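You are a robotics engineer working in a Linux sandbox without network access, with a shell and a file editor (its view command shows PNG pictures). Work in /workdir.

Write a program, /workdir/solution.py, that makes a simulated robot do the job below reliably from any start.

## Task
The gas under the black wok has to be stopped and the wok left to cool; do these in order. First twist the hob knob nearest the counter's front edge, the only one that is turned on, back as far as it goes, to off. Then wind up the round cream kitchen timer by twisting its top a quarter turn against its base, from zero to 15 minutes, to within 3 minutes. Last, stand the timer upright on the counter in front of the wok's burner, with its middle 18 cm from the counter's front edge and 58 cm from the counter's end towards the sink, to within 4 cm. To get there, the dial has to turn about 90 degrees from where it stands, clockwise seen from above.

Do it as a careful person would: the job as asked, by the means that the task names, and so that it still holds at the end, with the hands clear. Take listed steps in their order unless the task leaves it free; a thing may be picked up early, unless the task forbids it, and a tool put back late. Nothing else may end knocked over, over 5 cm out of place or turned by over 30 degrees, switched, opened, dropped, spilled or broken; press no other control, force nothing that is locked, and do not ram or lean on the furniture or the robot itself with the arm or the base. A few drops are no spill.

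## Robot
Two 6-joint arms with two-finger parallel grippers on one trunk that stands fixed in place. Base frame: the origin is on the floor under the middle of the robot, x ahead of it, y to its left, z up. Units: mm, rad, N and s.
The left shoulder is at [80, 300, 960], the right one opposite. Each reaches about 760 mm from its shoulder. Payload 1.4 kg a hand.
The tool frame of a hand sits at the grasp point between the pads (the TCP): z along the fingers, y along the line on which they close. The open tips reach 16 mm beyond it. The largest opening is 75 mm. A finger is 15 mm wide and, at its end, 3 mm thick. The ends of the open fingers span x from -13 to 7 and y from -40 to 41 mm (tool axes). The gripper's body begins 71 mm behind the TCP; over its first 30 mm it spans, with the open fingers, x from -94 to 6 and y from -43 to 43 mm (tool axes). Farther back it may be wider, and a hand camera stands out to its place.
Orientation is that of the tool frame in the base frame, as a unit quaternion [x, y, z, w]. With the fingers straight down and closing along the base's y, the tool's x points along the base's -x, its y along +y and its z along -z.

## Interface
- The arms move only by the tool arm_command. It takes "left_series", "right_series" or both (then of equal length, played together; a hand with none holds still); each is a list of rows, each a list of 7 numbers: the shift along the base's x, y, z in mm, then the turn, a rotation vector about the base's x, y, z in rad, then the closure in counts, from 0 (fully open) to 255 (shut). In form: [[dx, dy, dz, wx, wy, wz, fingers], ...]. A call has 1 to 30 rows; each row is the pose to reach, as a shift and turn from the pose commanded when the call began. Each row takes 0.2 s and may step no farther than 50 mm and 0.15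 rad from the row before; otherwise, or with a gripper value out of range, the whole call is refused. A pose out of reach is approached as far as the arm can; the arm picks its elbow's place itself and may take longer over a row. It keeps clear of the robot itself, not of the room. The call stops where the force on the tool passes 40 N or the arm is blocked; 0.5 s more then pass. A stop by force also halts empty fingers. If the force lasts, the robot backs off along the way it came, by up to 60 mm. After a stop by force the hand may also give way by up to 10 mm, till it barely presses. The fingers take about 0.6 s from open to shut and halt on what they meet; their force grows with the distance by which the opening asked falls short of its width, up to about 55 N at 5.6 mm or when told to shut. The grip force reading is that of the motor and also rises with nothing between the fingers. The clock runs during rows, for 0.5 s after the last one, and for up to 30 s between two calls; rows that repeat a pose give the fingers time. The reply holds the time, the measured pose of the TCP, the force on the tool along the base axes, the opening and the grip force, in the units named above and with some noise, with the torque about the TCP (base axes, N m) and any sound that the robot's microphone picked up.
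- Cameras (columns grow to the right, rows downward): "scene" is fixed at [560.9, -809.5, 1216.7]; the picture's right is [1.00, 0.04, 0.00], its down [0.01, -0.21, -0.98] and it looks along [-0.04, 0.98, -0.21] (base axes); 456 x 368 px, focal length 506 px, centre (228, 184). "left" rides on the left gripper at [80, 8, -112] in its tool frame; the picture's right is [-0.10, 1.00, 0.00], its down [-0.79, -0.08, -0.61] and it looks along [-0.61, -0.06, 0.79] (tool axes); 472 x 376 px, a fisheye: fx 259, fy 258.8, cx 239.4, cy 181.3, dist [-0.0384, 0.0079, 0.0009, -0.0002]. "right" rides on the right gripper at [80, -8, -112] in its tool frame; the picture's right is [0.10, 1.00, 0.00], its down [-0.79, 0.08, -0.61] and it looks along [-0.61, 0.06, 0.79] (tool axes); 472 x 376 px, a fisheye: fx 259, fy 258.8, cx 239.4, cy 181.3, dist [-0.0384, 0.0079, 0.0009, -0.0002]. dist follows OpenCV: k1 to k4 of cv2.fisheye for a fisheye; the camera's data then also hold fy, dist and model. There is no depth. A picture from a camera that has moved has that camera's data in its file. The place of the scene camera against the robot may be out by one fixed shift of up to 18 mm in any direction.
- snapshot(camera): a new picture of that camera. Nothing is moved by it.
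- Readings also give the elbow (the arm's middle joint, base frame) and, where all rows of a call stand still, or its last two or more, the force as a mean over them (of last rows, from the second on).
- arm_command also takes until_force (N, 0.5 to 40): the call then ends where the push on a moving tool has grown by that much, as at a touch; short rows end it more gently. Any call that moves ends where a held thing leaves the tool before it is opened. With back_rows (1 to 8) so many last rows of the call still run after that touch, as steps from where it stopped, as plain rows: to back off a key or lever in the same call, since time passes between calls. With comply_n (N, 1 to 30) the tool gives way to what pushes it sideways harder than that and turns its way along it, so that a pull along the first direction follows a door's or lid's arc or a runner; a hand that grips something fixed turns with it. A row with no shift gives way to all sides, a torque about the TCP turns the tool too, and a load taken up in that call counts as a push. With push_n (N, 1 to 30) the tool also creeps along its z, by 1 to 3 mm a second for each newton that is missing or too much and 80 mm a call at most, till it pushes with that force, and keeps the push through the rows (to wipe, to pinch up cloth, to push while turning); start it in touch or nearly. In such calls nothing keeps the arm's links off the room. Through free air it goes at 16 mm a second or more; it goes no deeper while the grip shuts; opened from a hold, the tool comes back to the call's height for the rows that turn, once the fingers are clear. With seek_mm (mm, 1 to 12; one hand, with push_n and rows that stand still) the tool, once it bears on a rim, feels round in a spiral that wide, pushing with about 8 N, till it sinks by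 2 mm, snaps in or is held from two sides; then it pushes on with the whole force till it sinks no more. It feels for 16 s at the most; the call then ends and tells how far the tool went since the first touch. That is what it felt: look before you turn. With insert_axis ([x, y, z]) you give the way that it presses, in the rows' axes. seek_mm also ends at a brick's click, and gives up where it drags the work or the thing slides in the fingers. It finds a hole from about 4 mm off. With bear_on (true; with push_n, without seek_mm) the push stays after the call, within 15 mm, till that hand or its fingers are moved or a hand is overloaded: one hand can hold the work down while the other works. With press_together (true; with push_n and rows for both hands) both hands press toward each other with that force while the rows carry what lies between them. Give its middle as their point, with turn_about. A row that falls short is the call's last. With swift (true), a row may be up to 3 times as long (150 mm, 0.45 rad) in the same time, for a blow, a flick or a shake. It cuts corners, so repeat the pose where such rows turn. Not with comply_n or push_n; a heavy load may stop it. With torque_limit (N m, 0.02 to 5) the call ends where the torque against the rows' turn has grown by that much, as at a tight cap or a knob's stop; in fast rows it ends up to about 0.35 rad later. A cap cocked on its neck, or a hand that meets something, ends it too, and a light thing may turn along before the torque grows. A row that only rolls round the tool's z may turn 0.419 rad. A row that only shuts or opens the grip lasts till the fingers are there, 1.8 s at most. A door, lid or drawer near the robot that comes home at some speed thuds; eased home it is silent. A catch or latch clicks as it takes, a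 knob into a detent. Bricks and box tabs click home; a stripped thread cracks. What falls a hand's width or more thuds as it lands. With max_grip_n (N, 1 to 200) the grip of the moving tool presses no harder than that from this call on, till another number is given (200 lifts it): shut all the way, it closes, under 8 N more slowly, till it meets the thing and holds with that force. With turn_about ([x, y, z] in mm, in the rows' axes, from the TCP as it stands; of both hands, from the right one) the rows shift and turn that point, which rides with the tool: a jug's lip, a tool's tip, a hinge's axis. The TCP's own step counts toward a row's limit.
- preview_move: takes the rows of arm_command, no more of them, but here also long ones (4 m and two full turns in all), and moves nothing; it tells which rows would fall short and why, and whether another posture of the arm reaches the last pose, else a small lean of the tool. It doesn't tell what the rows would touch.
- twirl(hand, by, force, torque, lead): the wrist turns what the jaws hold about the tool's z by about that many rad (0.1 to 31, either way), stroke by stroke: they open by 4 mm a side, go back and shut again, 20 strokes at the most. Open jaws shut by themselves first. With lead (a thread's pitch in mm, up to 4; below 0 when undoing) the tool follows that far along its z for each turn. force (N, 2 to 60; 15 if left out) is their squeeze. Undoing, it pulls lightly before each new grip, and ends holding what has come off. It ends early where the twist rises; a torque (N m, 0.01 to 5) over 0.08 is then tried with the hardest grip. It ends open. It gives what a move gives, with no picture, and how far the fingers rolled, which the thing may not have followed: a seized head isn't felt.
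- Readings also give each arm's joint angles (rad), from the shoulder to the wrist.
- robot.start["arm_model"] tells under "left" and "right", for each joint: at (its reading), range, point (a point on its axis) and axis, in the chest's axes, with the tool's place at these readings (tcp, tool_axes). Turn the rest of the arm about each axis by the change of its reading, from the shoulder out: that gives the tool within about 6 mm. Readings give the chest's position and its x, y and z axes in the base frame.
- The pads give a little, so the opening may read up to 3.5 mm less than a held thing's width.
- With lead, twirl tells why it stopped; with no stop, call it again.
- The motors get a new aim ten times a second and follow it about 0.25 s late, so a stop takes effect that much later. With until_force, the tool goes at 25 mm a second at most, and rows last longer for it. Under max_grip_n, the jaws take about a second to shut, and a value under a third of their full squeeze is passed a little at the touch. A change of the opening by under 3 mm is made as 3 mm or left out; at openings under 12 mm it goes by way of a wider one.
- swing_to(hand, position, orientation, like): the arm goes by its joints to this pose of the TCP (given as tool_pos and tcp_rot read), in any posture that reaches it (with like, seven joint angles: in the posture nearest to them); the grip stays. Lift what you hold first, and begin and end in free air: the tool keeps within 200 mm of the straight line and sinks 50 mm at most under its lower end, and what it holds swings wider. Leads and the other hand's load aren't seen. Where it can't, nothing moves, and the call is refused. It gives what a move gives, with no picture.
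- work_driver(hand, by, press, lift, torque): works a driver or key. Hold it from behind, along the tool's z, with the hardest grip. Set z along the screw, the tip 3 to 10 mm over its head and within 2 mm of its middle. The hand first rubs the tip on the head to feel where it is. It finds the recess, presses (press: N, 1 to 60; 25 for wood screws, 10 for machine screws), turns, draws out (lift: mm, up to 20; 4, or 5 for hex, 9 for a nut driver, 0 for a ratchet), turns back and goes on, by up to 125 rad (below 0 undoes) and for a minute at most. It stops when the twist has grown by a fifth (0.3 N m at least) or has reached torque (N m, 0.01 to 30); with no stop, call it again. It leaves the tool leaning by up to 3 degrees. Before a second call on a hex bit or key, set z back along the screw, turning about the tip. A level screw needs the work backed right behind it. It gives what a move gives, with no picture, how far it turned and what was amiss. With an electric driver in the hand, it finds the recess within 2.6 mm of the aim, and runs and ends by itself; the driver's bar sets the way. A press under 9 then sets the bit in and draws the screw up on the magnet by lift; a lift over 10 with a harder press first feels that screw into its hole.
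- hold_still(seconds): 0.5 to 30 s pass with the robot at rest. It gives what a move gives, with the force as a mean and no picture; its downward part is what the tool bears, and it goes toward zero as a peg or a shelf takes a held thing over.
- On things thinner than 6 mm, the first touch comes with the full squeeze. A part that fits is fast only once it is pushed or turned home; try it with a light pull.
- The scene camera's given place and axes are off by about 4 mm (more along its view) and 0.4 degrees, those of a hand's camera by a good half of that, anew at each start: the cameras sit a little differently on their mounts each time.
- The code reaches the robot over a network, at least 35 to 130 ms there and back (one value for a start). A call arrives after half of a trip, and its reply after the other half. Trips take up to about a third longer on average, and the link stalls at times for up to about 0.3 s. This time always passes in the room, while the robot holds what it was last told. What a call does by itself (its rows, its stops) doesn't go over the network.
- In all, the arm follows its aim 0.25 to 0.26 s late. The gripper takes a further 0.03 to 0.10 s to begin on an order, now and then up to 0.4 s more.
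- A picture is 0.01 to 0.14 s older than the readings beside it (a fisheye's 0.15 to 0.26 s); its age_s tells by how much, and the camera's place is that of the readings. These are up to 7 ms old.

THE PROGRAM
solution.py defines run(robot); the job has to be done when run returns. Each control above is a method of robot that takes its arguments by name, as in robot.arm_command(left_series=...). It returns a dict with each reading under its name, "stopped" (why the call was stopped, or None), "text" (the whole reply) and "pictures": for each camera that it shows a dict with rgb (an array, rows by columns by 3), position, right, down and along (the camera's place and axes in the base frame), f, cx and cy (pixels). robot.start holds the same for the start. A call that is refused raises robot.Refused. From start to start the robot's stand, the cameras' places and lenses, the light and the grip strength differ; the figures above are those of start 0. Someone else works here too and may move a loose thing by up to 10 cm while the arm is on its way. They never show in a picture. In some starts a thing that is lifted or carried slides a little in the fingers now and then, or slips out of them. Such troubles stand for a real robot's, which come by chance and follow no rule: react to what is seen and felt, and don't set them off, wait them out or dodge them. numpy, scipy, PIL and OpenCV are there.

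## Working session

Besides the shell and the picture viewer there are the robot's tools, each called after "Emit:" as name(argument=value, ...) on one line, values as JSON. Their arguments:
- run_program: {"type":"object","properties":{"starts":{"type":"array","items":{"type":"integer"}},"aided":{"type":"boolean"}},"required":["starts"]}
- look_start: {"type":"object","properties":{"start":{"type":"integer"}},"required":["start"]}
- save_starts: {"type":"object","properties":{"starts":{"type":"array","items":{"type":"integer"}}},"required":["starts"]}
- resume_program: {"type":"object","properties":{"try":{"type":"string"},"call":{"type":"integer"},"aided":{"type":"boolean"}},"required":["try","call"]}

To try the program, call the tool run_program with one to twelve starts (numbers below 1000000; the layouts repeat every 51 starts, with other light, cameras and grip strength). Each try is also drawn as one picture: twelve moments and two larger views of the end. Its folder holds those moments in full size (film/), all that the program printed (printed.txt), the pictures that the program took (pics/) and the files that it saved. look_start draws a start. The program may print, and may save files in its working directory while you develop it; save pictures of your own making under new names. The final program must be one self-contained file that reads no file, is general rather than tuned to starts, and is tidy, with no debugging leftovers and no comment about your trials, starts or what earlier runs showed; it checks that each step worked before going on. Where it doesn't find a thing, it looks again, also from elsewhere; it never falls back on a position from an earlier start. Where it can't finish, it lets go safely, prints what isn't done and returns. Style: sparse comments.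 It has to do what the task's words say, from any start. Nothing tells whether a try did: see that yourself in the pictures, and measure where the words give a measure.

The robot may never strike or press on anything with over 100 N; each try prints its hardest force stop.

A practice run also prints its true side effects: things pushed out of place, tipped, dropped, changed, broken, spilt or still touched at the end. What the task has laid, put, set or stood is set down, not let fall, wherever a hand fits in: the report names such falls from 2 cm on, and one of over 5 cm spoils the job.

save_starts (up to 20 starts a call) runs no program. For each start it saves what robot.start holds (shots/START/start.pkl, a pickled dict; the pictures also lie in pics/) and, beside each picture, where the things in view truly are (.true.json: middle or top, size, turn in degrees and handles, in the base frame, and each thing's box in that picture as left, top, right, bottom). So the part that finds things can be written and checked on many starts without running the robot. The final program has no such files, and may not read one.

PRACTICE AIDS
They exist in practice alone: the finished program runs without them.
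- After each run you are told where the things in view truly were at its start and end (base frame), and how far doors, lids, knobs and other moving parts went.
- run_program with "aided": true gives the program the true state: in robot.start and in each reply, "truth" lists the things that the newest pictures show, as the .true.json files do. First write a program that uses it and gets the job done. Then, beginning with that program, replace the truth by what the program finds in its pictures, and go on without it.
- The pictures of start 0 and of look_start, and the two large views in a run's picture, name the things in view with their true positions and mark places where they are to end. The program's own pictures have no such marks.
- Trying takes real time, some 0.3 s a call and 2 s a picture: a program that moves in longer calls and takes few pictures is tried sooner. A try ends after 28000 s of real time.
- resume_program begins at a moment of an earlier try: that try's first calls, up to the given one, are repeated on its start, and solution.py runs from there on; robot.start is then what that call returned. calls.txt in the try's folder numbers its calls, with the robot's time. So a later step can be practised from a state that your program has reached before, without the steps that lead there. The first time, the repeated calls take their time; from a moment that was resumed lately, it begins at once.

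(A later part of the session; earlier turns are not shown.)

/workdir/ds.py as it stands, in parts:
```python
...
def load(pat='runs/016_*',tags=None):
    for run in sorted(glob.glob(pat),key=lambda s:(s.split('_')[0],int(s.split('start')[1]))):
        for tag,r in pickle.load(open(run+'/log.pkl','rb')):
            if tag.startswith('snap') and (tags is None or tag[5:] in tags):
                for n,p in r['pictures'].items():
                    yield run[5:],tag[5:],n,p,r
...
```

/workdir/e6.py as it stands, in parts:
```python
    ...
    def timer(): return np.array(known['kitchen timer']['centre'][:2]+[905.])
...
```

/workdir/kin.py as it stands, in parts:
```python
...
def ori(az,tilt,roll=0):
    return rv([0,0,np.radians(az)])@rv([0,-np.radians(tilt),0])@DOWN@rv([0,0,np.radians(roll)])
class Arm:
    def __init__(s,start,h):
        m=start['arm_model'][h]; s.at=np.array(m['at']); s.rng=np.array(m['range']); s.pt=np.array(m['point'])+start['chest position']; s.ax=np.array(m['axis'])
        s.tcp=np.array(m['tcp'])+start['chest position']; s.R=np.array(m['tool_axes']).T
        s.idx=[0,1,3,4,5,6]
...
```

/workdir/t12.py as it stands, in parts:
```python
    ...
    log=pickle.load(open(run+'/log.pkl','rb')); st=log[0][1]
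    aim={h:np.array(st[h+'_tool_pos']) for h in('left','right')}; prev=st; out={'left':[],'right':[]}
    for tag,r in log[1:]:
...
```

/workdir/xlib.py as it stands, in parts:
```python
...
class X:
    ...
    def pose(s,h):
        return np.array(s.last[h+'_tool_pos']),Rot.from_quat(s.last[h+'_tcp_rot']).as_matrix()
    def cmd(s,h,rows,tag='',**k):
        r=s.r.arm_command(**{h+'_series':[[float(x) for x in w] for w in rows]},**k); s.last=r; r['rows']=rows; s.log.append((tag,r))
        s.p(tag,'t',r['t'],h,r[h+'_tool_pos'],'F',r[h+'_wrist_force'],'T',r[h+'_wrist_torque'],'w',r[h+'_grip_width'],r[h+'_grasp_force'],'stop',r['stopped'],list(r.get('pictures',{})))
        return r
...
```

```bash
cd /workdir; cat > main.py <<'E'
"""Turn the gas off, wind the kitchen timer to 15 minutes and stand it in front of the wok.

The right hand works the knob, the left hand the timer. Both are steered by their own cameras:
the knob and the timer are found by fitting their known shapes, and fitted anew as a hand closes in.
Lengths are in mm, angles in degrees unless they are rotation vectors.
"""
from collections import namedtuple

import cv2
import numpy as np
from scipy import ndimage
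from scipy.spatial.transform import Rotation

FROM_FRONT, FROM_END = 180, 580
DIAL_AIM, DIAL_RANGE = 95, (81, 103)  # the dial runs back while the timer is being placed
HOB_THICKNESS = 6
SEAM, BAND_TOP = 34.5, 50.5
UP = np.array([0.0, 0.0, 1.0])

# The open gripper in the left hand's picture, in pixels from the centre; mirrored for the right.
GRIPPER = np.array([(90, 200), (135, 150), (182, 80), (158, 30), (118, -10), (72, -48), (56, -48),
                    (56, 72), (-14, 80), (-14, 104), (-48, 104), (-48, -36), (-76, -36), (-168, 72),
                    (-168, 88), (-120, 150), (-60, 200)])

# Poses to look from: place of the hand, heading, tilt.
RIGHT_LOOKOUTS = [((400, -280, 1120), 0, 35), ((370, -330, 1130), 8, 42), ((420, -240, 1110), -8, 38)]
EDGE_LOOKOUTS = [((440, 180, 1060), -65, 28), ((460, 240, 1080), -75, 34)]
LEFT_LOOKOUTS = [((380, 190, 1130), -45, 40), ((330, 250, 1090), -10, 38), ((350, 100, 1110), -25, 42)]
REST = {"left": ((330, 300, 1050), -10, 25), "right": ((300, -340, 1050), 0, 20)}


class Setback(Exception):
    """A step went wrong and may be tried again."""


class Unfinished(Exception):
    """The job cannot go on."""


def unit(v):
    return v / (np.linalg.norm(v, axis=-1, keepdims=True) + 1e-12)


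def turn(rotvec):
    return Rotation.from_rotvec(rotvec).as_matrix()


def radial(angle):
    return np.stack([np.cos(angle), np.sin(angle), np.zeros_like(angle)], -1)


def soft(x, scale):
    return x / (np.abs(x) + scale)


def pointing(heading, tilt):
    """Tool axes for fingers that lean from straight down towards the heading and close level."""
    return Rotation.from_euler("ZY", [heading, 180 - tilt], degrees=True).as_matrix()


def sample(image, pixels):
    count = pixels.size // 2
    padded = np.zeros((-(-count // 1024) * 1024, 2), np.float32)
    padded[:count] = pixels.reshape(-1, 2)
    values = cv2.remap(image, padded.reshape(-1, 1024, 2), None, cv2.INTER_LINEAR)
    return values.reshape(len(padded), -1)[:count].reshape(pixels.shape[:-1] + image.shape[2:])


class View:
    """A hand camera's picture. Its tones are log brightness, warmth, purple and 'not hidden'."""

    def __init__(self, picture, side):
        self.rgb = np.asarray(picture["rgb"], np.float32)
        self.pos = np.array(picture["position"], float)
        self.axes = Rotation.from_matrix(np.transpose([picture[k] for k in ("right", "down", "along")])).as_matrix()
        self.focal = np.array([picture["f"], picture["fy"]])
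        self.centre = np.array([picture["cx"], picture["cy"]])
        self.lens = np.r_[np.array(picture["dist"])[::-1], 1]
        self.free = np.zeros(self.rgb.shape[:2], np.float32)
        cv2.circle(self.free, [int(c) for c in self.centre], 262, 1, -1)
        gripper = GRIPPER * [1 if side == "left" else -1, 1] + self.centre
        cv2.fillPoly(self.free, [gripper.astype(np.int32)], 0)
        self.free[:2] = self.free[-2:] = self.free[:, :2] = self.free[:, -2:] = 0
        mix = np.float32([[1 / 3, 1, 0.5], [1 / 3, 0, -1], [1 / 3, -1, 0.5]])
        tones = np.log(cv2.GaussianBlur(self.rgb, (0, 0), 0.6) + 10) @ mix
        self.tones = np.dstack([tones[..., 0], cv2.GaussianBlur(tones[..., 1:], (0, 0), 0.8), self.free])

    def pixel(self, points):
        local = (points - self.pos) @ self.axes
        off_axis = np.hypot(local[..., 0], local[..., 1]) + 1e-9
        angle = np.arctan2(off_axis, local[..., 2])
        bent = angle * np.polyval(self.lens, angle * angle)
        return local[..., :2] * (bent / off_axis)[..., None] * self.focal + self.centre

    def ray(self, pixels):
        flat = (pixels - self.centre) / self.focal
        angle = bent = np.hypot(flat[..., 0], flat[..., 1])[..., None] + 1e-9
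        for _ in range(6):
            angle = bent / np.polyval(self.lens, angle * angle)
        return np.concatenate([flat * np.sin(angle) / bent, np.cos(angle)], -1) @ self.axes.T

    def at(self, points):
        return sample(self.tones, self.pixel(points))

    def line_votes(self, turns):
        """How well the picture's straight lines follow the room's axes under each small turn."""
        grey = cv2.GaussianBlur(self.tones[..., 0], (0, 0), 0.8)
        slopes = [cv2.Sobel(grey, -1, 1, 0) / 8, cv2.Sobel(grey, -1, 0, 1) / 8]
        edges = cv2.Canny(*[(s * 2000).astype(np.int16) for s in slopes], 20, 40, L2gradient=True)
        row, col = np.nonzero(edges * self.free)
        pixels, slope = np.c_[col, row], np.dstack(slopes)[row, col]
        strength = np.minimum(np.linalg.norm(slope, axis=1) / 0.04, 1)
        rays = self.ray(pixels)
        across = unit(self.ray(pixels + unit(slope)) - rays)
        count, bins = len(turns), 2520
        votes = np.zeros((count,) * 3)
        for a, b, c in ((0, 1, 2), (1, 2, 0), (2, 0, 1)):
            fit = (across * unit(np.cross(np.eye(3)[a], rays))).sum(1)
            keep = (np.abs(fit) > 0.95) & (np.abs(rays[:, a]) < 0.96)
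            ray, weight = rays[keep], np.tile((np.sign(fit) * strength)[keep], count)
            sharpness = np.zeros((count, count))
            for i, about_b in enumerate(turns):
                angle = np.arctan2(ray[:, c] - about_b * ray[:, a], ray[:, b] + turns[:, None] * ray[:, a])
                cell = ((angle + np.pi) * 400).astype(int) + bins * np.arange(count)[:, None]
                fan = np.bincount(cell.ravel(), weight, bins * count).reshape(count, bins).astype(float)
                sharpness[i] = (cv2.GaussianBlur(fan, (7, 1), 1.0) ** 2).sum(1)
            votes += np.moveaxis(sharpness[None], (0, 1, 2), (a, b, c)) / np.sqrt(np.median(sharpness) + 1)
        return ndimage.gaussian_filter(votes, 0.7)


# An upright round thing: both rims as (radius, height, rounding), and how a fit of it is scored.
Shape = namedtuple("Shape", "bottom top score good")


def facing(view, feet, radius):
    to = view.pos - feet
    half = np.arccos(np.minimum(radius / np.hypot(to[:, :1], to[:, 1:2]), 0.99))
    return np.arctan2(to[:, 1:2], to[:, :1]), half


def outline(view, feet, shape):
    """Points and outward normals of the silhouette's top, bottom and two sides, for each foot."""
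    face, half = facing(view, feet, shape.bottom[0])
    spread = np.linspace(-1, 1, 15)
    parts = []
    for (radius, height, rounding), sign in ((shape.top, 1), (shape.bottom, -1)):
        height = height - sign * rounding
        far_side = (view.pos[2] - feet[:, 2:] - height) * sign > 0
        angle = np.where(far_side, face + np.pi + (np.pi - half) * spread, face + half * spread)
        rim = feet[:, None] + (radius - rounding) * radial(angle) + height * UP
        normal = unit(np.cross(radial(angle + np.pi / 2), rim - view.pos))
        normal *= np.sign((normal * (radial(angle) + sign * UP)).sum(-1, keepdims=True))
        parts.append((rim + rounding * normal, normal))
    radii = np.linspace(shape.bottom[0], shape.top[0], 8)[:, None]
    heights = np.linspace(shape.bottom[2] + 3, shape.top[1] - shape.top[2] - 3, 8)[:, None]
    for side in (-1, 1):
        normal = radial(face + side * half)
        parts.append((feet[:, None] + radii * normal + heights * UP, normal))
    return parts


def arc(view, feet, radius, height, count=15, share=0.8):
    """Points on the near side of a level ring, and the way up from them as the camera sees it."""
    face, half = facing(view, feet, radius)
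    angle = face + half * share * np.linspace(-1, 1, count)
    points = feet[:, None] + radius * radial(angle) + height * UP
    upward = unit(np.cross(radial(angle + np.pi / 2), points - view.pos))
    return points, upward * np.sign(upward[..., 2:])


def edge_strength(view, part, gap, contrast):
    points, normal = part
    inner, outer = view.at(points - gap * normal), view.at(points + gap * normal)
    seen = inner[..., 3] * outer[..., 3]
    return (contrast(inner, outer) * seen).sum(1) / (seen.sum(1) + 1.5)


def knob_score(view, feet, gap):
    """A plain dark body on a plain lighter ground."""
    parts = outline(view, feet, KNOB)
    ground = np.concatenate([view.at(points + (gap + 4) * normal) for points, normal in parts[1:]], 1)
    body = np.concatenate([view.at(arc(view, feet, 17, z, 5, 0.55)[0]) for z in (7, 13, 19)], 1)[..., 0]
    level = ground[..., 0].mean(1, keepdims=True)

    def darker(inner, outer):
        return soft(np.exp(outer[..., 0] - level) - np.exp(inner[..., 0] - level), 0.2)

    top, bottom, left, right = [edge_strength(view, part, gap, darker) for part in parts]
    return (0.6 * top + bottom + 1.5 * np.minimum(left, right) + 0.5 * soft(level[:, 0] - body.mean(1), 0.5)
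            - 0.7 * soft(ground[..., 0].std(1), 0.3) - 0.3 * soft(body.std(1), 0.2) - ground[..., 1].std(1))


def timer_score(view, feet, gap):
    """A cream cap, a white band and a dark seam over a smooth base."""

    def differs(inner, outer):
        return soft(np.linalg.norm((inner - outer)[..., :3] * [1, 1.5, 1.5], axis=-1), 0.2)

    def around(height):
        points, upward = arc(view, feet, 31, height)
        return [view.at(points + step * max(gap, 1.5) * upward) for step in (1, 0, -1)]

    top, bottom, left, right = [edge_strength(view, part, gap, differs) for part in outline(view, feet, TIMER)]
    band, seam, base = around(SEAM)
    cap, _, band_top = around(BAND_TOP)
    wall = np.stack([view.at(arc(view, feet, 31, z, 9)[0])[..., 0] for z in (8, 15, 22, 29)], 1)
    cap_ring = view.at(arc(view, feet, 31, 56)[0])[..., 0]
    return (1.2 * top + 0.3 * bottom + 1.3 * np.sqrt(left * right)
            + 1.1 * soft((np.minimum(band, base) - seam)[..., 0], 0.1).mean(1)
            + 0.8 * soft((band - base)[..., 0], 0.2).mean(1)
            + 0.2 * soft((base - band)[..., 1], 0.08).mean(1)
            + 0.5 * soft((cap - band_top)[..., 1], 0.05).mean(1)
            - 0.4 * soft(np.abs(np.diff(cap_ring, 2)), 0.05).mean(1)
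            - 1.6 * soft(np.abs(np.diff(wall, axis=1)), 0.1).mean((1, 2)))


KNOB = Shape((17.5, 0, 2), (17, 26.5, 1), knob_score, 1.1)
TIMER = Shape((31, 0, 5), (31, 61.5, 8), timer_score, 1.0)


def refine(view, shape, foot):
    radius, middle = shape.bottom[0], shape.top[1] / 2 * UP
    cube = np.stack(np.meshgrid(*[np.arange(-2, 3)] * 3), -1).reshape(-1, 3)
    for scale in (0.08, 0.05, 0.03, 0.015):
        sight = foot + middle - view.pos
        sideways = unit(np.cross(sight, UP))
        feet = foot + scale * cube @ [0.6 * sight, radius * sideways, radius * np.cross(unit(sight), sideways)]
        scores = shape.score(view, feet, max(scale * radius, 0.9 * np.linalg.norm(sight) / view.focal[0]))
        foot = feet[scores.argmax()]
    return scores.max(), foot


def search(view, shape, low, high, tries=6):
    """Fits of the shape with its foot in the box from low to high, as (score, foot), the best first."""
    radius, middle = shape.bottom[0], shape.top[1] / 2 * UP
    rows, cols = view.free.shape
    feet = []
    for distance in 3 * radius * 1.12 ** np.arange(26):
        step = max(1.5, view.focal[0] * radius / distance / 7)
        pixels = np.stack(np.meshgrid(np.arange(0, cols, step), np.arange(0, rows, step)), -1).reshape(-1, 2)
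        some = view.pos + distance * view.ray(pixels[sample(view.free, pixels) > 0.5]) - middle
        aside = np.linalg.norm((some - view.pos)[:, :2], axis=1) > 1.6 * radius
        feet.append(some[((some > low) & (some < high)).all(1) & aside])
    feet = np.concatenate(feet)
    if not len(feet):
        return []
    scores = np.concatenate([shape.score(view, feet[i:i + 3000], radius / 9) for i in range(0, len(feet), 3000)])
    fits = []
    while len(fits) < tries and np.isfinite(scores.max()):
        foot = feet[scores.argmax()]
        fits.append(refine(view, shape, foot))
        sight = foot + middle - view.pos
        beside = np.linalg.norm(np.cross(feet - foot, unit(sight)), axis=1)
        scores[(beside < 0.4 * radius) & (np.abs((feet - foot) @ sight) < 0.2 * sight @ sight)] = -np.inf
    return sorted((fit for fit in fits if fit[0] > shape.good), key=lambda fit: -fit[0])


def find_near(view, shape, foot, slack):
    box = np.array([slack, slack, 25])
    fits = search(view, shape, foot - box, foot + box)
    return fits[0][1] if fits else None


def find_front_knob(view):
    """The foot of the nearest knob that has another one in a row behind it."""
    feet = [foot for _, foot in search(view, KNOB, [450, -450, 870], [1000, -50, 945], 16)]
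    in_row = [a for a in feet if any(b[0] > a[0] + 70 and abs(b[1] - a[1]) < 15 for b in feet)]
    if not in_row:
        return None
    front = min(foot[0] for foot in in_row)
    return next(foot for foot in in_row if foot[0] < front + 60)


def knob_pointer(view, foot):
    """The heading of the white mark on the knob; when off, it points to the wall."""
    headings = np.arange(-180, 180, 3)
    spokes = foot + np.arange(7, 16)[:, None, None] * radial(np.radians(headings)) + KNOB.top[1] * UP
    return headings[view.at(spokes)[..., 0].mean(0).argmax()]


def flame_burns(view):
    red, green, blue = np.moveaxis(view.rgb, 2, 0)
    row, col = np.nonzero((blue > 120) & (blue > 2.2 * red) & (blue > 1.4 * green))
    over_hob = view.ray(np.c_[col, row])[:, 1] > 0.1
    return over_hob.sum() > 25


def find_border(view, axis, along, height):
    """Where the wooden top begins, counted along x or y, seen from above the wood. None if unclear."""
    across = view.pos[axis] + np.arange(-240, 60, 2.0)
    points = np.full((len(across), len(along), 3), float(height))
    points[..., axis], points[..., 1 - axis] = across[:, None], along
    tones = view.at(points)
    warmth = np.ma.masked_array(tones[..., 1], tones[..., 3] < 1)
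    warmth = np.ma.minimum(warmth, np.percentile(warmth.filled(0), 75))
    steps = np.array([np.ma.median(warmth[i + 1:i + 9].mean(0) - warmth[i - 8:i].mean(0))
                      if warmth[i - 8:i + 9].count() > 4 * len(along) else 0
                      for i in range(8, len(across) - 8)], float)
    return across[8 + np.nanargmax(steps)] if np.nanmax(steps) > 0.08 else None


def read_dial(view, foot, expected):
    """The dial's angle from the red index and the numerals, or None if the index is out of sight."""
    angles, heights = np.arange(-62, 62.1, 0.5), np.arange(54, 24, -0.5)
    face = facing(view, foot[None], 31)[0][0]
    strip = view.at(foot + 31 * radial(face + np.radians(angles)) + heights[:, None, None] * UP)
    red = (strip[..., 1] + strip[..., 2])[heights < 32].mean(0)
    red = ndimage.uniform_filter1d(red - ndimage.median_filter(red, 31), 4) * (np.abs(angles) < 52)
    if red.max() < 0.15:
        return None
    index = angles[red.argmax()]
    band = strip[heights > 41, :, 0]
    ink = (ndimage.grey_closing(band, (21, 1)) - band)[10:23].mean(0)
    ink = np.maximum(ink - np.median(ink), 0)
    blots = ndimage.gaussian_filter1d(ink, 9) * np.sqrt(np.cos(np.radians(angles)))
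    phase = max(np.arange(0, 60, 0.5), key=lambda p: np.interp(index - p + 60 * np.arange(-2, 3), angles, blots, 0, 0).sum())
    # The numerals are 60 degrees apart; only the zero is a single, narrow digit.
    narrow = {}
    for k in (-1, 0, 1):
        place = index - phase + 60 * k
        if abs(place) < 45:
            near = np.abs(angles - place) < 13
            weights = np.maximum(ink[near] - 0.25 * ink[near].max(), 1e-6)
            narrow[k] = np.cov(angles[near], aweights=weights, ddof=0) < 2.7 ** 2
    tens = min(range(-1, 5), key=lambda m: abs(phase + 60 * m - expected)
               + 200 * sum(is_zero != (m + k == 0) for k, is_zero in narrow.items()))
    return phase + 60 * tens


class Hand:
    def __init__(self, robot, side):
        self.robot, self.side = robot, side
        self.yaw_axis = np.array([60.0, 300.0 if side == "left" else -300.0])
        self.closure = 0
        self.votes = np.zeros((33, 33, 33))
        self.skew = np.eye(3)  # from the tool's axes as read to its true ones
        self.note(robot.start)

    def note(self, reply):
        self.pos = np.array(reply[self.side + "_tool_pos"], float)
        self.rot = Rotation.from_quat(reply[self.side + "_tcp_rot"]).as_matrix()
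        self.width = reply[self.side + "_grip_width"]

    def bearing(self, place):
        """Heading and distance of a place from this arm's root."""
        x, y = place[:2] - self.yaw_axis
        return np.degrees(np.arctan2(y, x)), np.hypot(x, y)

    def move(self, shift=(0, 0, 0), spin=(0, 0, 0), step=25, spin_step=0.12, **options):
        count = int(np.clip(np.ceil(max(np.linalg.norm(shift) / step, np.linalg.norm(spin) / spin_step)), 1, 29))
        rows = [(np.r_[shift, spin] * min(i / count, 1)).tolist() + [self.closure] for i in range(1, count + 2)]
        reply = self.robot.arm_command(**{self.side + "_series": rows}, **options)
        self.note(reply)
        return reply["stopped"]

    def go(self, pos, rot, step=25, within=2.0):
        """The joints are soft, so what is still missing is asked for again."""
        for _ in range(3):
            stopped = self.move(pos - self.pos, Rotation.from_matrix(rot @ self.rot.T).as_rotvec(), step)
            miss = np.linalg.norm(pos - self.pos)
            if stopped or miss > 30:
                raise Setback(f"the {self.side} hand was held up")
            if miss < within:
                break

    def visit(self, place, heading, tilt):
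        self.go(np.array(place, float), pointing(heading, tilt), 30, 15)

    def grip(self, closure, **options):
        self.closure = closure
        self.move(**options)

    def rise(self):
        """Let go and draw back from the counter."""
        self.grip(0)
        if self.pos[2] < 1015:
            self.move(-self.rot[:, 2] * min(110, (1030 - self.pos[2]) / max(-self.rot[2, 2], 0.3)), step=15)

    def look(self):
        """A picture, with the camera's axes set right by the straight lines of the room."""
        view = View(self.robot.snapshot(camera=self.side)["pictures"][self.side], self.side)
        turns = np.radians(np.linspace(-8, 8, 33))
        self.votes = view.line_votes(turns) + 0.7 * ndimage.gaussian_filter(self.votes, 2)
        self.skew = turn(turns[np.array(np.unravel_index(self.votes.argmax(), self.votes.shape))])
        view.axes, view.pos = self.skew @ view.axes, self.pos + self.skew @ (view.pos - self.pos)
        return view

    def look_for(self, finder, lookouts):
        for lookout in lookouts:
            self.visit(*lookout)
            found = finder(self.look())
            if found is not None:
                return found
        return None

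    def close_in(self, shape, foot, offset, rot, slack=25, step=15):
        """Go to an offset from a thing and look, until it is where it was thought to be."""
        for _ in range(3):
            self.go(foot + offset, rot, step)
            view = self.look()
            before, foot = foot, find_near(view, shape, foot, slack)
            if foot is None:
                raise Setback("it was lost from sight")
            if np.linalg.norm(foot - before) < 8:
                break
        return foot, view


class Job:
    def __init__(self, robot):
        self.left, self.right = Hand(robot, "left"), Hand(robot, "right")
        self.knob = self.timer = self.front = self.end = self.height = None
        self.dial = 0
        self.open_steps = ["turn the gas off", "wind the timer", "stand the timer in its place"]

    def work(self):
        for hand in (self.left, self.right):
            hand.go(np.r_[hand.pos[:2], 1030], pointing(0, 0), within=15)
        self.stop_gas()
        self.measure_counter()
        self.set_timer()

    def stop_gas(self):
        hand = self.right
        for _ in range(4):
            try:
                if self.knob is None:
                    self.knob = hand.look_for(find_front_knob, RIGHT_LOOKOUTS)
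                if self.knob is None:
                    raise Unfinished("no row of knobs is in sight")
                self.view_knob()
                turned = self.turn_knob()
                hand.rise()
                view = self.view_knob()
                if not flame_burns(view) and (abs(knob_pointer(view, self.knob)) < 14 or turned < 10):
                    self.open_steps.pop(0)
                    return
            except Setback as setback:
                print("knob:", setback)
                hand.rise()
                self.knob = None
        raise Unfinished("the knob could not be brought to its stop")

    def view_knob(self):
        self.right.visit(self.knob + [-170, -25, 150], 5, 34)
        view = self.right.look()
        self.knob = find_front_knob(view)
        if self.knob is None:
            raise Setback("it was lost from sight")
        return view

    def turn_knob(self):
        """Strokes anticlockwise until a fresh grip gains nothing more; returns the angle turned."""
        hand, hold = self.right, 24 * UP
        rot = pointing(1, np.interp(hand.bearing(self.knob)[1], [600, 675], [44, 56]))
        for standoff in (90, 40, 0):
            self.knob, _ = hand.close_in(KNOB, self.knob, hold - standoff * rot[:, 2], rot)
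        self.height = self.knob[2] - HOB_THICKNESS
        turned = 0
        for _ in range(9):
            hand.go(self.knob + hold, rot, 10)
            hand.grip(255, max_grip_n=20)
            if not 30 < hand.width < 39:
                raise Setback("the fingers missed it")
            before = hand.rot
            stalled = hand.move(spin=np.radians(30) * UP, spin_step=0.053, torque_limit=0.25)
            gained = Rotation.from_matrix(hand.rot @ before.T).as_rotvec(degrees=True)[2]
            turned += gained
            hand.grip(0)
            if stalled and gained < 6:
                hand.go(self.knob + hold, rot, 10, 10)
                return turned
        raise Setback("no stop was felt")

    def measure_counter(self):
        beside_hob = self.knob[0] + np.arange(-120, 200, 4)
        self.end = self.right.look_for(lambda view: find_border(view, 1, beside_hob, self.height), RIGHT_LOOKOUTS)
        self.right.visit(*REST["right"])
        self.front = self.left.look_for(
            lambda view: find_border(view, 0, view.pos[1] - np.arange(80, 330, 4), self.height), EDGE_LOOKOUTS)
        if self.end is None or self.front is None:
            raise Unfinished("the counter's edges were not found")

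    def locate_timer(self):
        def finder(view):
            fits = search(view, TIMER, [self.front, self.end, self.height - 25],
                          [self.front + 310, self.end + 750, self.height + 25], 12)
            return fits[0][1] if fits else None

        self.timer = self.left.look_for(finder, LEFT_LOOKOUTS)
        if self.timer is None:
            self.timer = self.right.look_for(finder, RIGHT_LOOKOUTS)
            self.right.visit(*REST["right"])
        if self.timer is None:
            raise Unfinished("the timer is not in sight")

    def set_timer(self):
        """Look at the timer and do what it needs next, until it is both wound and in its place."""
        goal = np.array([self.front + FROM_FRONT, self.end + FROM_END])
        bench = goal - [90, 0]  # clear of the wok, and near enough for a grip from above
        for _ in range(16):
            try:
                if self.timer is None:
                    self.locate_timer()
                rot, view = self.face_timer()
                reading = read_dial(view, self.timer, self.dial)
                if reading is not None:
                    self.dial = reading
                wound = reading is not None and DIAL_RANGE[0] < reading < DIAL_RANGE[1]
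                self.open_steps = ["wind the timer"] * (not wound) + ["stand the timer in its place"]
                if wound and np.linalg.norm(self.timer[:2] - goal) < 14:
                    self.open_steps = []
                    return
                if wound:
                    self.carry(rot, goal)
                elif np.linalg.norm(self.timer[:2] - bench) > 28:
                    self.carry(rot, bench)
                elif reading is None:
                    self.twist(90, -18)
                else:
                    self.twist(reading - DIAL_AIM + 2 * np.sign(reading - DIAL_AIM), 38)
                    self.dial = DIAL_AIM
            except Setback as setback:
                print("timer:", setback)
                self.left.rise()
                self.timer = None
        raise Unfinished("too many tries with the timer")

    def face_timer(self):
        """The far part of the counter needs a flat approach, which passes under the wok's handle."""
        hand = self.left
        heading, distance = hand.bearing(self.timer)
        rot = hand.skew.T @ pointing(heading, np.interp(distance, [400, 500], [45, 55]))
        if np.linalg.norm(hand.pos - self.timer - SEAM * UP + 75 * rot[:, 2]) > 45:
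            self.timer, _ = hand.close_in(TIMER, self.timer, SEAM * UP - 130 * rot[:, 2], rot, 120, 25)
        self.timer, view = hand.close_in(TIMER, self.timer, SEAM * UP - 70 * rot[:, 2], rot)
        return rot, view

    def hold_timer(self):
        self.left.grip(255, max_grip_n=200)
        self.check_hold()

    def check_hold(self):
        if not 57.5 < self.left.width < 65:
            raise Setback("it is not between the fingers")

    def carry(self, rot, place):
        """Held at the seam, the dial and the base cannot turn against each other."""
        hand = self.left
        self.timer, _ = hand.close_in(TIMER, self.timer, SEAM * UP - 35 * rot[:, 2], rot, 15, 10)
        hand.go(self.timer + SEAM * UP, rot, 10)
        self.hold_timer()
        level = hand.pos[2]
        for stop, step in ((hand.pos[:2], 6), (place, 15)):
            hand.go(np.r_[stop, level + 22], rot, step, 3)
            self.check_hold()
        hand.move(-22 * UP, step=5)
        for _ in range(5):
            above = hand.pos[2]
            hand.move(-8 * UP, step=4)
            self.check_hold()
            if above - hand.pos[2] < 3 and hand.pos[2] < level + 10:
                break
        self.timer = hand.pos - SEAM * UP
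        hand.grip(0)
        hand.go(self.timer + SEAM * UP - 70 * rot[:, 2], rot, 12, 20)

    def twist(self, angle, press):
        """Turn the timer's top from above: pressed down its base stays, lifted it turns along."""
        hand = self.left
        heading = hand.bearing(self.timer)[0] - angle / 2
        self.timer, _ = hand.close_in(TIMER, self.timer, 115 * UP, hand.skew.T @ pointing(heading, 22), 30)
        rot = hand.skew.T @ pointing(heading, 10)
        self.timer, _ = hand.close_in(TIMER, self.timer, 90 * UP, rot, 20)
        hand.go(self.timer + 59 * UP, rot, 8)
        self.hold_timer()
        hand.move(-press * UP, step=6)
        hand.move(spin=np.radians(angle) * hand.skew.T @ UP, spin_step=0.085)
        hand.move((press - 6) * UP, step=6)
        hand.grip(0)
        hand.go(self.timer + 110 * UP, hand.rot, 10, 15)

    def withdraw(self):
        for hand in (self.left, self.right):
            hand.rise()
            try:
                hand.visit(*REST[hand.side])
            except Setback as setback:
                print(setback)


def run(robot):
    job = Job(robot)
    try:
        job.work()
    except (Unfinished, Setback, robot.Refused) as problem:
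        print(f"Stopped: {problem}. Not done: {', '.join(job.open_steps)}.")
    job.withdraw()
    if not job.open_steps:
        print(f"Gas off; the timer stands in its place and shows {job.dial / 6:.1f} minutes.")
E
cat > dev.py <<'E'


# ---- development harness (logging only)
import pickle as _pk, traceback as _tb
np.set_printoptions(precision=1, suppress=True, linewidth=200)
_run, _LOG, _F = run, [], open('detail.txt', 'w')
def _p(*a): print(*a, file=_F, flush=True)
class _Proxy:
    def __init__(s, r):
        s.r, s.start, s.Refused, s.known, s.last = r, r.start, r.Refused, {}, r.start; s.up(r.start)
    def up(s, r):
        for t in r.get('truth', []): s.known[t['name']] = t
    def arm_command(s, **k):
        r = s.r.arm_command(**k); s.last = r; h = 'left' if 'left_series' in k else 'right'; row = k[h + '_series'][-1]
        _p('  t%.0f' % r['t'], h[0], np.array(row[:3]), np.degrees(row[3:6]), row[6], '->', r[h + '_tool_pos'], 'F', r[h + '_wrist_force'], 'w', r[h + '_grip_width'], r['stopped'] or '',
           *[l for l in r['text'].split('\n') if not l.startswith(('left_', 'right_', 'chest', 't:', 'left joints', 'right joints', 'stopped'))])
        return r
    def snapshot(s, camera):
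        r = s.r.snapshot(camera=camera); s.up(r)
        _LOG.append(dict(side=camera, pic=r['pictures'][camera], known=dict(s.known), tcp=s.last[camera + '_tool_pos'], t=s.last['t'], calls=[]))
        a = s.known.get('kitchen timer')
        _p('SNAP', len(_LOG) - 1, camera, a and (a['centre'], a['yaw'], a['tilt']), s.known.get('dial', {}).get('now'), s.known.get('hob front left knob', {}).get('now'))
        return r
def _wrap(name, show):
    f = globals()[name]
    def g(*a, **k):
        out = f(*a, **k); _p('   ', name, show(a, out)); return out
    globals()[name] = g
_search = search
def search(view, shape, low, high, tries=6):
    fits = _search(view, shape._replace(good=-9), low, high, tries)
    _LOG[-1]['calls'].append(('knob' if shape is KNOB else 'timer', low, high, fits))
    _p('    search', ' | '.join('%.2f %s' % f for f in fits[:4]))
    return [f for f in fits if f[0] > shape.good]
for _n in ('find_front_knob', 'knob_pointer', 'flame_burns', 'find_border', 'read_dial'): _wrap(_n, lambda a, o: o)
_look = Hand.look
def _look2(self):
    v = _look(self); _LOG[-1].update(pos=v.pos, axes=v.axes); _p('    skew', Rotation.from_matrix(self.skew).as_rotvec(degrees=True)); return v
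Hand.look = _look2
def _trace(n):
    f = getattr(Job, n)
    def g(self, *a): _p('==', n, *[x for x in a if np.size(x) < 4]); return f(self, *a)
    setattr(Job, n, g)
for _n in ('view_knob', 'turn_knob', 'measure_counter', 'locate_timer', 'face_timer', 'carry', 'twist', 'withdraw'): _trace(_n)
def run(robot):
    try: _run(_Proxy(robot))
    finally: _pk.dump(_LOG, open('log.pkl', 'wb'))
E
cat > t15.py <<'E'
from main import *; from ds import views
import pickle,time
np.set_printoptions(precision=1,suppress=True,linewidth=200)
from kin import ori
print(np.abs(pointing(-30,50)-ori(-30,50)).max())
cur=None
for run,tag,n,p,r,w in pickle.load(open('views.pkl','rb')):
    if tag not in('R1','K0','K0after','L1','T75','T70','R1after','Vopen'): continue
    v=View(p,n); tcp=np.array(r['state'][n+'_tool_pos']); v.axes=turn(w)@v.axes; v.pos=tcp+turn(w)@(v.pos-tcp)
    K=np.array(r['known']['hob front left knob']['centre'][:2]+[911.]); T=np.array(r['known']['kitchen timer']['centre'][:2]+[905.])
    if run!=cur: print('\n',run,end=' '); cur=run
    t=time.time()
    if tag in('R1','K0','K0after'):
        f=find_front_knob(v); print(tag,None if f is None else (f-K,knob_pointer(v,f),flame_burns(v)),end=' ')
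    if tag=='R1after': print('end',find_border(v,1,K[0]+np.arange(-120,200,4),905)-(K[1]-145),end=' ')
    if tag=='Vopen': print('front',find_border(v,0,v.pos[1]-np.arange(80,330,4),905)-(K[0]-345),end=' ')
    if tag=='L1':
        fits=search(v,TIMER,[K[0]-345,K[1]-145,880],[K[0]-35,K[1]+600,930],12); print(tag,[(round(s,2),f-T) for s,f in fits[:1]],[round(s,2) for s,f in fits if np.linalg.norm(f-T)>50][:1],end=' ')
    if tag in('T75','T70'):
        f=find_near(v,TIMER,T,25); print(read_dial(v,f,0),r['known']['dial']['now'],end='|')
E
time python t15.py | sed 's/np.float64//g; s/np.int64//g; s/array//g; s/np.//g'
```

```text
1.1102230246251565e-16

 016_start3 R1 (([ 33.7,   6.7, -12.7]), (-42), True_) L1 [((1.15), ([ 5. ,  0.5, -3.2]))] [] K0 (([ 9.4, -0.4, -3.8]), (-63), True_) K0after (([11.2, -2.9, -5.7]), (0), False_) end -1.9889862686387119 1.0 0.0|1.5 0.0|front -137.8424801968289 95.5 94.5|96.0 93.8|
 016_start4 R1 (([ 9.6,  4.1, -4. ]), (-69), True_) L1 [((1.08), ([-4.3, 10. , -3.5]))] [] K0 (([3.9, 0.9, 2.9]), (-69), True_) K0after (([2.8, 1.1, 0.9]), (3), False_) end -0.4863338781450466 3.0 0.0|2.5 1.6|front -100.69231724742974 91.5 92.5|89.5 89.9|
 016_start6 R1 (([-9.9, -3.8,  3.4]), (-78), True_) L1 [] [] K0 (([-1.4, -1.9, -1.4]), (-69), True_) K0after (([-1.1, -3.8, -2. ]), (3), False_) end -7.374269482616796 5.0 0.0|None 9.0|front -132.34972789699884 98.0 95.8|95.5 94.9|
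 016_start7 R1 (([ 6.6,  0.9, -6.6]), (-63), True_) L1 [((1.15), ([  8.7,  -5.7, -12.1]))] [] K0 (([ 2.7, -2.7, -2.1]), (-75), True_) K0after (([ 7.3, -2.4, -7.6]), (3), False_) end -3.548307485206294 4.0 0.0|10.5 7.5|front -97.65973001083569 97.5 96.9|40.5 100.4|
 016_start8 R1 (([ 0.2,  1.5, -1.3]), (-84), True_) L1 [((1.12), ([-4.4, -7.6,  1.8]))] [] K0 (([-2.3, -3.3, -3. ]), (-63), True_) K0after (([-1.9, -4.5, -4.1]), (3), False_) end -2.29712178426729 4.0 0.0|0.5 2.5|front -97.42568070392275 99.0 96.8|96.0 95.9|
 016_start9 R1 (([ 7.7,  1.3, -5.4]), (-168), True_) L1 [((1.13), ([ 2.8, -4.2, -5.6]))] [] K0 (([-4. , -1.3,  2.3]), (-69), True_) K0after (([ 4.1, -3.1, -3.9]), (6), False_) end -1.419714548222828 2.0 0.0|2.0 0.0|front -131.32435137746864 92.0 93.1|93.5 92.3|
 016_start10 R1 (([ 2.4,  1.4, -5.1]), (-72), True_) L1 [((1.1), ([ 10.1, 243.6, -62. ]))] [(1.1)] K0 (([ 1. , -1.5, -3.7]), (-69), True_) K0after (([ 5.1,  0.4, -9.7]), (3), False_) end 2.7764878531417594 3.5 0.0|0.5 0.0|front -100.32705684602928 94.5 94.8|95.0 94.0|
 016_start11 R1 (([ 0.4, -4.2, -1.5]), (-57), True_) L1 [((1.22), ([-0.1, -0.5, -6.1]))] [] K0 (([-0.5, -4.6,  1.6]), (-69), True_) K0after (([ 3.1, -6.5, -1.7]), (0), False_) end -9.388867715131198 1.0 0.0|1.0 0.0|front -98.44631578944455 93.5 93.6|92.0 92.3|
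 016_start22 R1 (([ 4.2,  3.3, -1. ]), (-60), True_) L1 [((1.17), ([ 4.6,  2.3, -9.3]))] [] K0 (([ 1.2, -2.9,  4.9]), (-66), True_) K0after (([-1.5, -1.9,  1.8]), (3), False_) end -1.4880843090525104 4.0 0.0|2.0 0.1|front -99.16485181205138 92.5 94.4|94.0 93.4|
 016_start28 R1 (([-8.7, -3.6, -0.7]), (-78), True_) L1 [((1.36), ([ 6.5, -7.6, -1.1]))] [] K0 (([ 0.4, -4. , -6.5]), (-75), True_) K0after (([ 2.5, -6.3, -8.1]), (3), False_) end -2.522337725031207 0.5 0.0|2.0 0.0|front -95.14806658625133 92.5 92.7|93.0 91.9|
real	0m40.235s
user	0m39.403s
sys	0m0.869s
```

```bash
cd /workdir; sed -i 's/timer_score, 1.0)/timer_score, 0.9)/' main.py; cat main.py dev.py > solution.py
```

```text
(no output)
```

Emit:
run_program(starts=[6,7,10], aided=true)

```text
start 6: the program ran to its end; ended at 204 s after 142 calls; force stops 0; side effects: none; picture: runs/017_start6/film.png
truly, at the start (base frame, mm): hob front left knob middle [705.0, -205.0, 925.0], turned to 90.0 degrees (shut 0.0, open 160.0); dial middle [540.0, 0.0, 953.0], turned to 0.0 degrees (shut 0.0, open 355.0); kitchen timer middle [540.0, 0.0, 922.0], turned -90.0 degrees; counter before the hob top [480.0, 130.0, 905.0], turned -90.0 degrees; trivet middle [475.0, -170.0, 914.0], turned -90.0 degrees; right pan cupboard door middle [404.0, -165.0, 511.0], turned to 0.0 degrees (shut 0.0, open 108.0); left pan cupboard door middle [404.0, 163.0, 511.0], turned to 0.0 degrees (shut 0.0, open 108.0)
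truly, at the end (base frame, mm): hob front left knob middle [705.0, -205.0, 925.0], turned to 0.4 degrees (shut 0.0, open 160.0); dial middle [547.0, 225.0, 953.0], turned to 90.4 degrees (shut 0.0, open 355.0); kitchen timer middle [547.0, 225.0, 922.0], turned -92.0 degrees; counter before the hob top [480.0, 130.0, 905.0], turned -90.0 degrees; trivet middle [467.0, -162.0, 914.0], turned -87.0 degrees; wok middle [725.0, 145.0, 1020.0], turned -122.0 degrees
truly, parts that move: hob front left knob turns from 0 (shut) to 160 (open) degrees: 90 at the start, -0 to 90 on the way, 0.4 at the end; dial turns from 0 (shut) to 355 (open) degrees: 0 at the start, 0 to 94.9 on the way, 90.4 at the end; right pan cupboard door turns from 0 (shut) to 108 (open) degrees: 0 at the start, 0 to 0 on the way, 0 at the end; left pan cupboard door turns from 0 (shut) to 108 (open) degrees: 0 at the start, 0 to 0 on the way, 0 at the end; hob back left knob turns from 0 (shut) to 160 (open) degrees: 0 at the start, 0 to 0 on the way, 0 at the end; hob back right knob turns from 0 (shut) to 160 (open) degrees: 0 at the start, 0 to 0 on the way, 0 at the end; hob front right knob turns from 0 (shut) to 160 (open) degrees: 0 at the start, 0 to 0 on the way, 0 at the end; store cupboard drawer slides from 0 (shut) to 475 (open) mm: -0 at the start, -0 to -0 on the way, -0 at the end
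Gas off; the timer stands in its place and shows 15.5 minutes.

start 7: the program ran to its end; ended at 324 s after 216 calls; force stops 0; side effects: timer tipped; timer on the floor; picture: runs/017_start7/film.png
truly, at the start (base frame, mm): hob front left knob middle [655.0, -255.0, 925.0], turned to 90.0 degrees (shut 0.0, open 160.0); dial middle [490.0, -50.0, 953.0], turned to 0.0 degrees (shut 0.0, open 355.0); kitchen timer middle [490.0, -50.0, 922.0], turned -90.0 degrees; counter before the hob top [430.0, 80.0, 905.0], turned -90.0 degrees; trivet middle [425.0, -220.0, 914.0], turned -90.0 degrees; wok middle [675.0, 95.0, 1020.0], turned -122.0 degrees
truly, at the end (base frame, mm): hob front left knob middle [655.0, -255.0, 925.0], turned to 0.1 degrees (shut 0.0, open 160.0); counter before the hob top [430.0, 80.0, 905.0], turned -90.0 degrees; trivet middle [425.0, -220.0, 914.0], turned -90.0 degrees; wok middle [675.0, 95.0, 1020.0], turned -122.0 degrees
truly, parts that move: hob front left knob turns from 0 (shut) to 160 (open) degrees: 90 at the start, 0 to 90.5 on the way, 0.1 at the end; dial turns from 0 (shut) to 355 (open) degrees: 0 at the start, 0 to 1.8 on the way, 1 at the end; store cupboard drawer slides from 0 (shut) to 475 (open) mm: -0 at the start, -0 to -0 on the way, -0 at the end; hob back left knob turns from 0 (shut) to 160 (open) degrees: 0 at the start, 0 to 0 on the way, 0 at the end; hob back right knob turns from 0 (shut) to 160 (open) degrees: 0 at the start, 0 to 0 on the way, 0 at the end; hob front right knob turns from 0 (shut) to 160 (open) degrees: 0 at the start, 0 to 0 on the way, 0 at the end; left pan cupboard door turns from 0 (shut) to 108 (open) degrees: 0 at the start, 0 to 0 on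 the way, 0 at the end
timer: it was lost from sight
timer: it was lost from sight
timer: it was lost from sight
timer: it was lost from sight
timer: it was lost from sight
timer: it was lost from sight
timer: it was lost from sight
timer: it was lost from sight
timer: it was lost from sight
timer: it was lost from sight
timer: it was lost from sight
timer: it was lost from sight
timer: it was lost from sight
timer: the left hand was held up
timer: it was lost from sight
Stopped: too many tries with the timer. Not done: wind the timer, stand the timer in its place.

start 10: the program ran to its end; ended at 254 s after 168 calls; force stops 0; side effects: none; picture: runs/017_start10/film.png
truly, at the start (base frame, mm): hob front left knob middle [655.0, -255.0, 925.0], turned to 90.0 degrees (shut 0.0, open 160.0); dial middle [490.0, -50.0, 953.0], turned to 0.0 degrees (shut 0.0, open 355.0); kitchen timer middle [490.0, -50.0, 922.0], turned -90.0 degrees; counter before the hob top [430.0, 80.0, 905.0], turned -90.0 degrees; trivet middle [425.0, -220.0, 914.0], turned -90.0 degrees; wok middle [675.0, 95.0, 1020.0], turned -122.0 degrees
truly, at the end (base frame, mm): hob front left knob middle [655.0, -255.0, 925.0], turned to 0.1 degrees (shut 0.0, open 160.0); dial middle [490.0, -50.0, 953.0], turned to 0.0 degrees (shut 0.0, open 355.0); kitchen timer middle [490.0, -50.0, 922.0], turned -90.0 degrees; counter before the hob top [430.0, 80.0, 905.0], turned -90.0 degrees; trivet middle [425.0, -220.0, 914.0], turned -90.0 degrees; wok middle [675.0, 95.0, 1020.0], turned -122.0 degrees; store cupboard drawer middle [552.0, 578.0, 779.0], slid to -0.0 (shut 0.0, open 475.0)
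truly, parts that move: hob front left knob turns from 0 (shut) to 160 (open) degrees: 90 at the start, 0 to 90.5 on the way, 0.1 at the end; dial turns from 0 (shut) to 355 (open) degrees: 0 at the start, 0 to 0 on the way, 0 at the end; store cupboard drawer slides from 0 (shut) to 475 (open) mm: -0 at the start, -0 to -0 on the way, -0 at the end; hob back left knob turns from 0 (shut) to 160 (open) degrees: 0 at the start, 0 to 0 on the way, 0 at the end; hob back right knob turns from 0 (shut) to 160 (open) degrees: 0 at the start, 0 to 0 on the way, 0 at the end; hob front right knob turns from 0 (shut) to 160 (open) degrees: 0 at the start, 0 to 0 on the way, 0 at the end; left pan cupboard door turns from 0 (shut) to 108 (open) degrees: 0 at the start, 0 to 0 on the way, 0 at the end; kitchen scale tare button slides from 0 (shut) to 2 (open) mm: -0 at the start, -0 to -0 on the way, -0 at the end
timer: it was lost from sight
timer: it was lost from sight
timer: it was lost from sight
timer: it was lost from sight
timer: it was lost from sight
timer: it was lost from sight
timer: it was lost from sight
timer: it was lost from sight
timer: it was lost from sight
timer: it was lost from sight
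timer: it was lost from sight
timer: it was lost from sight
timer: it was lost from sight
timer: it was lost from sight
timer: it was lost from sight
timer: it was lost from sight
Stopped: too many tries with the timer. Not done: wind the timer, stand the timer in its place.
```

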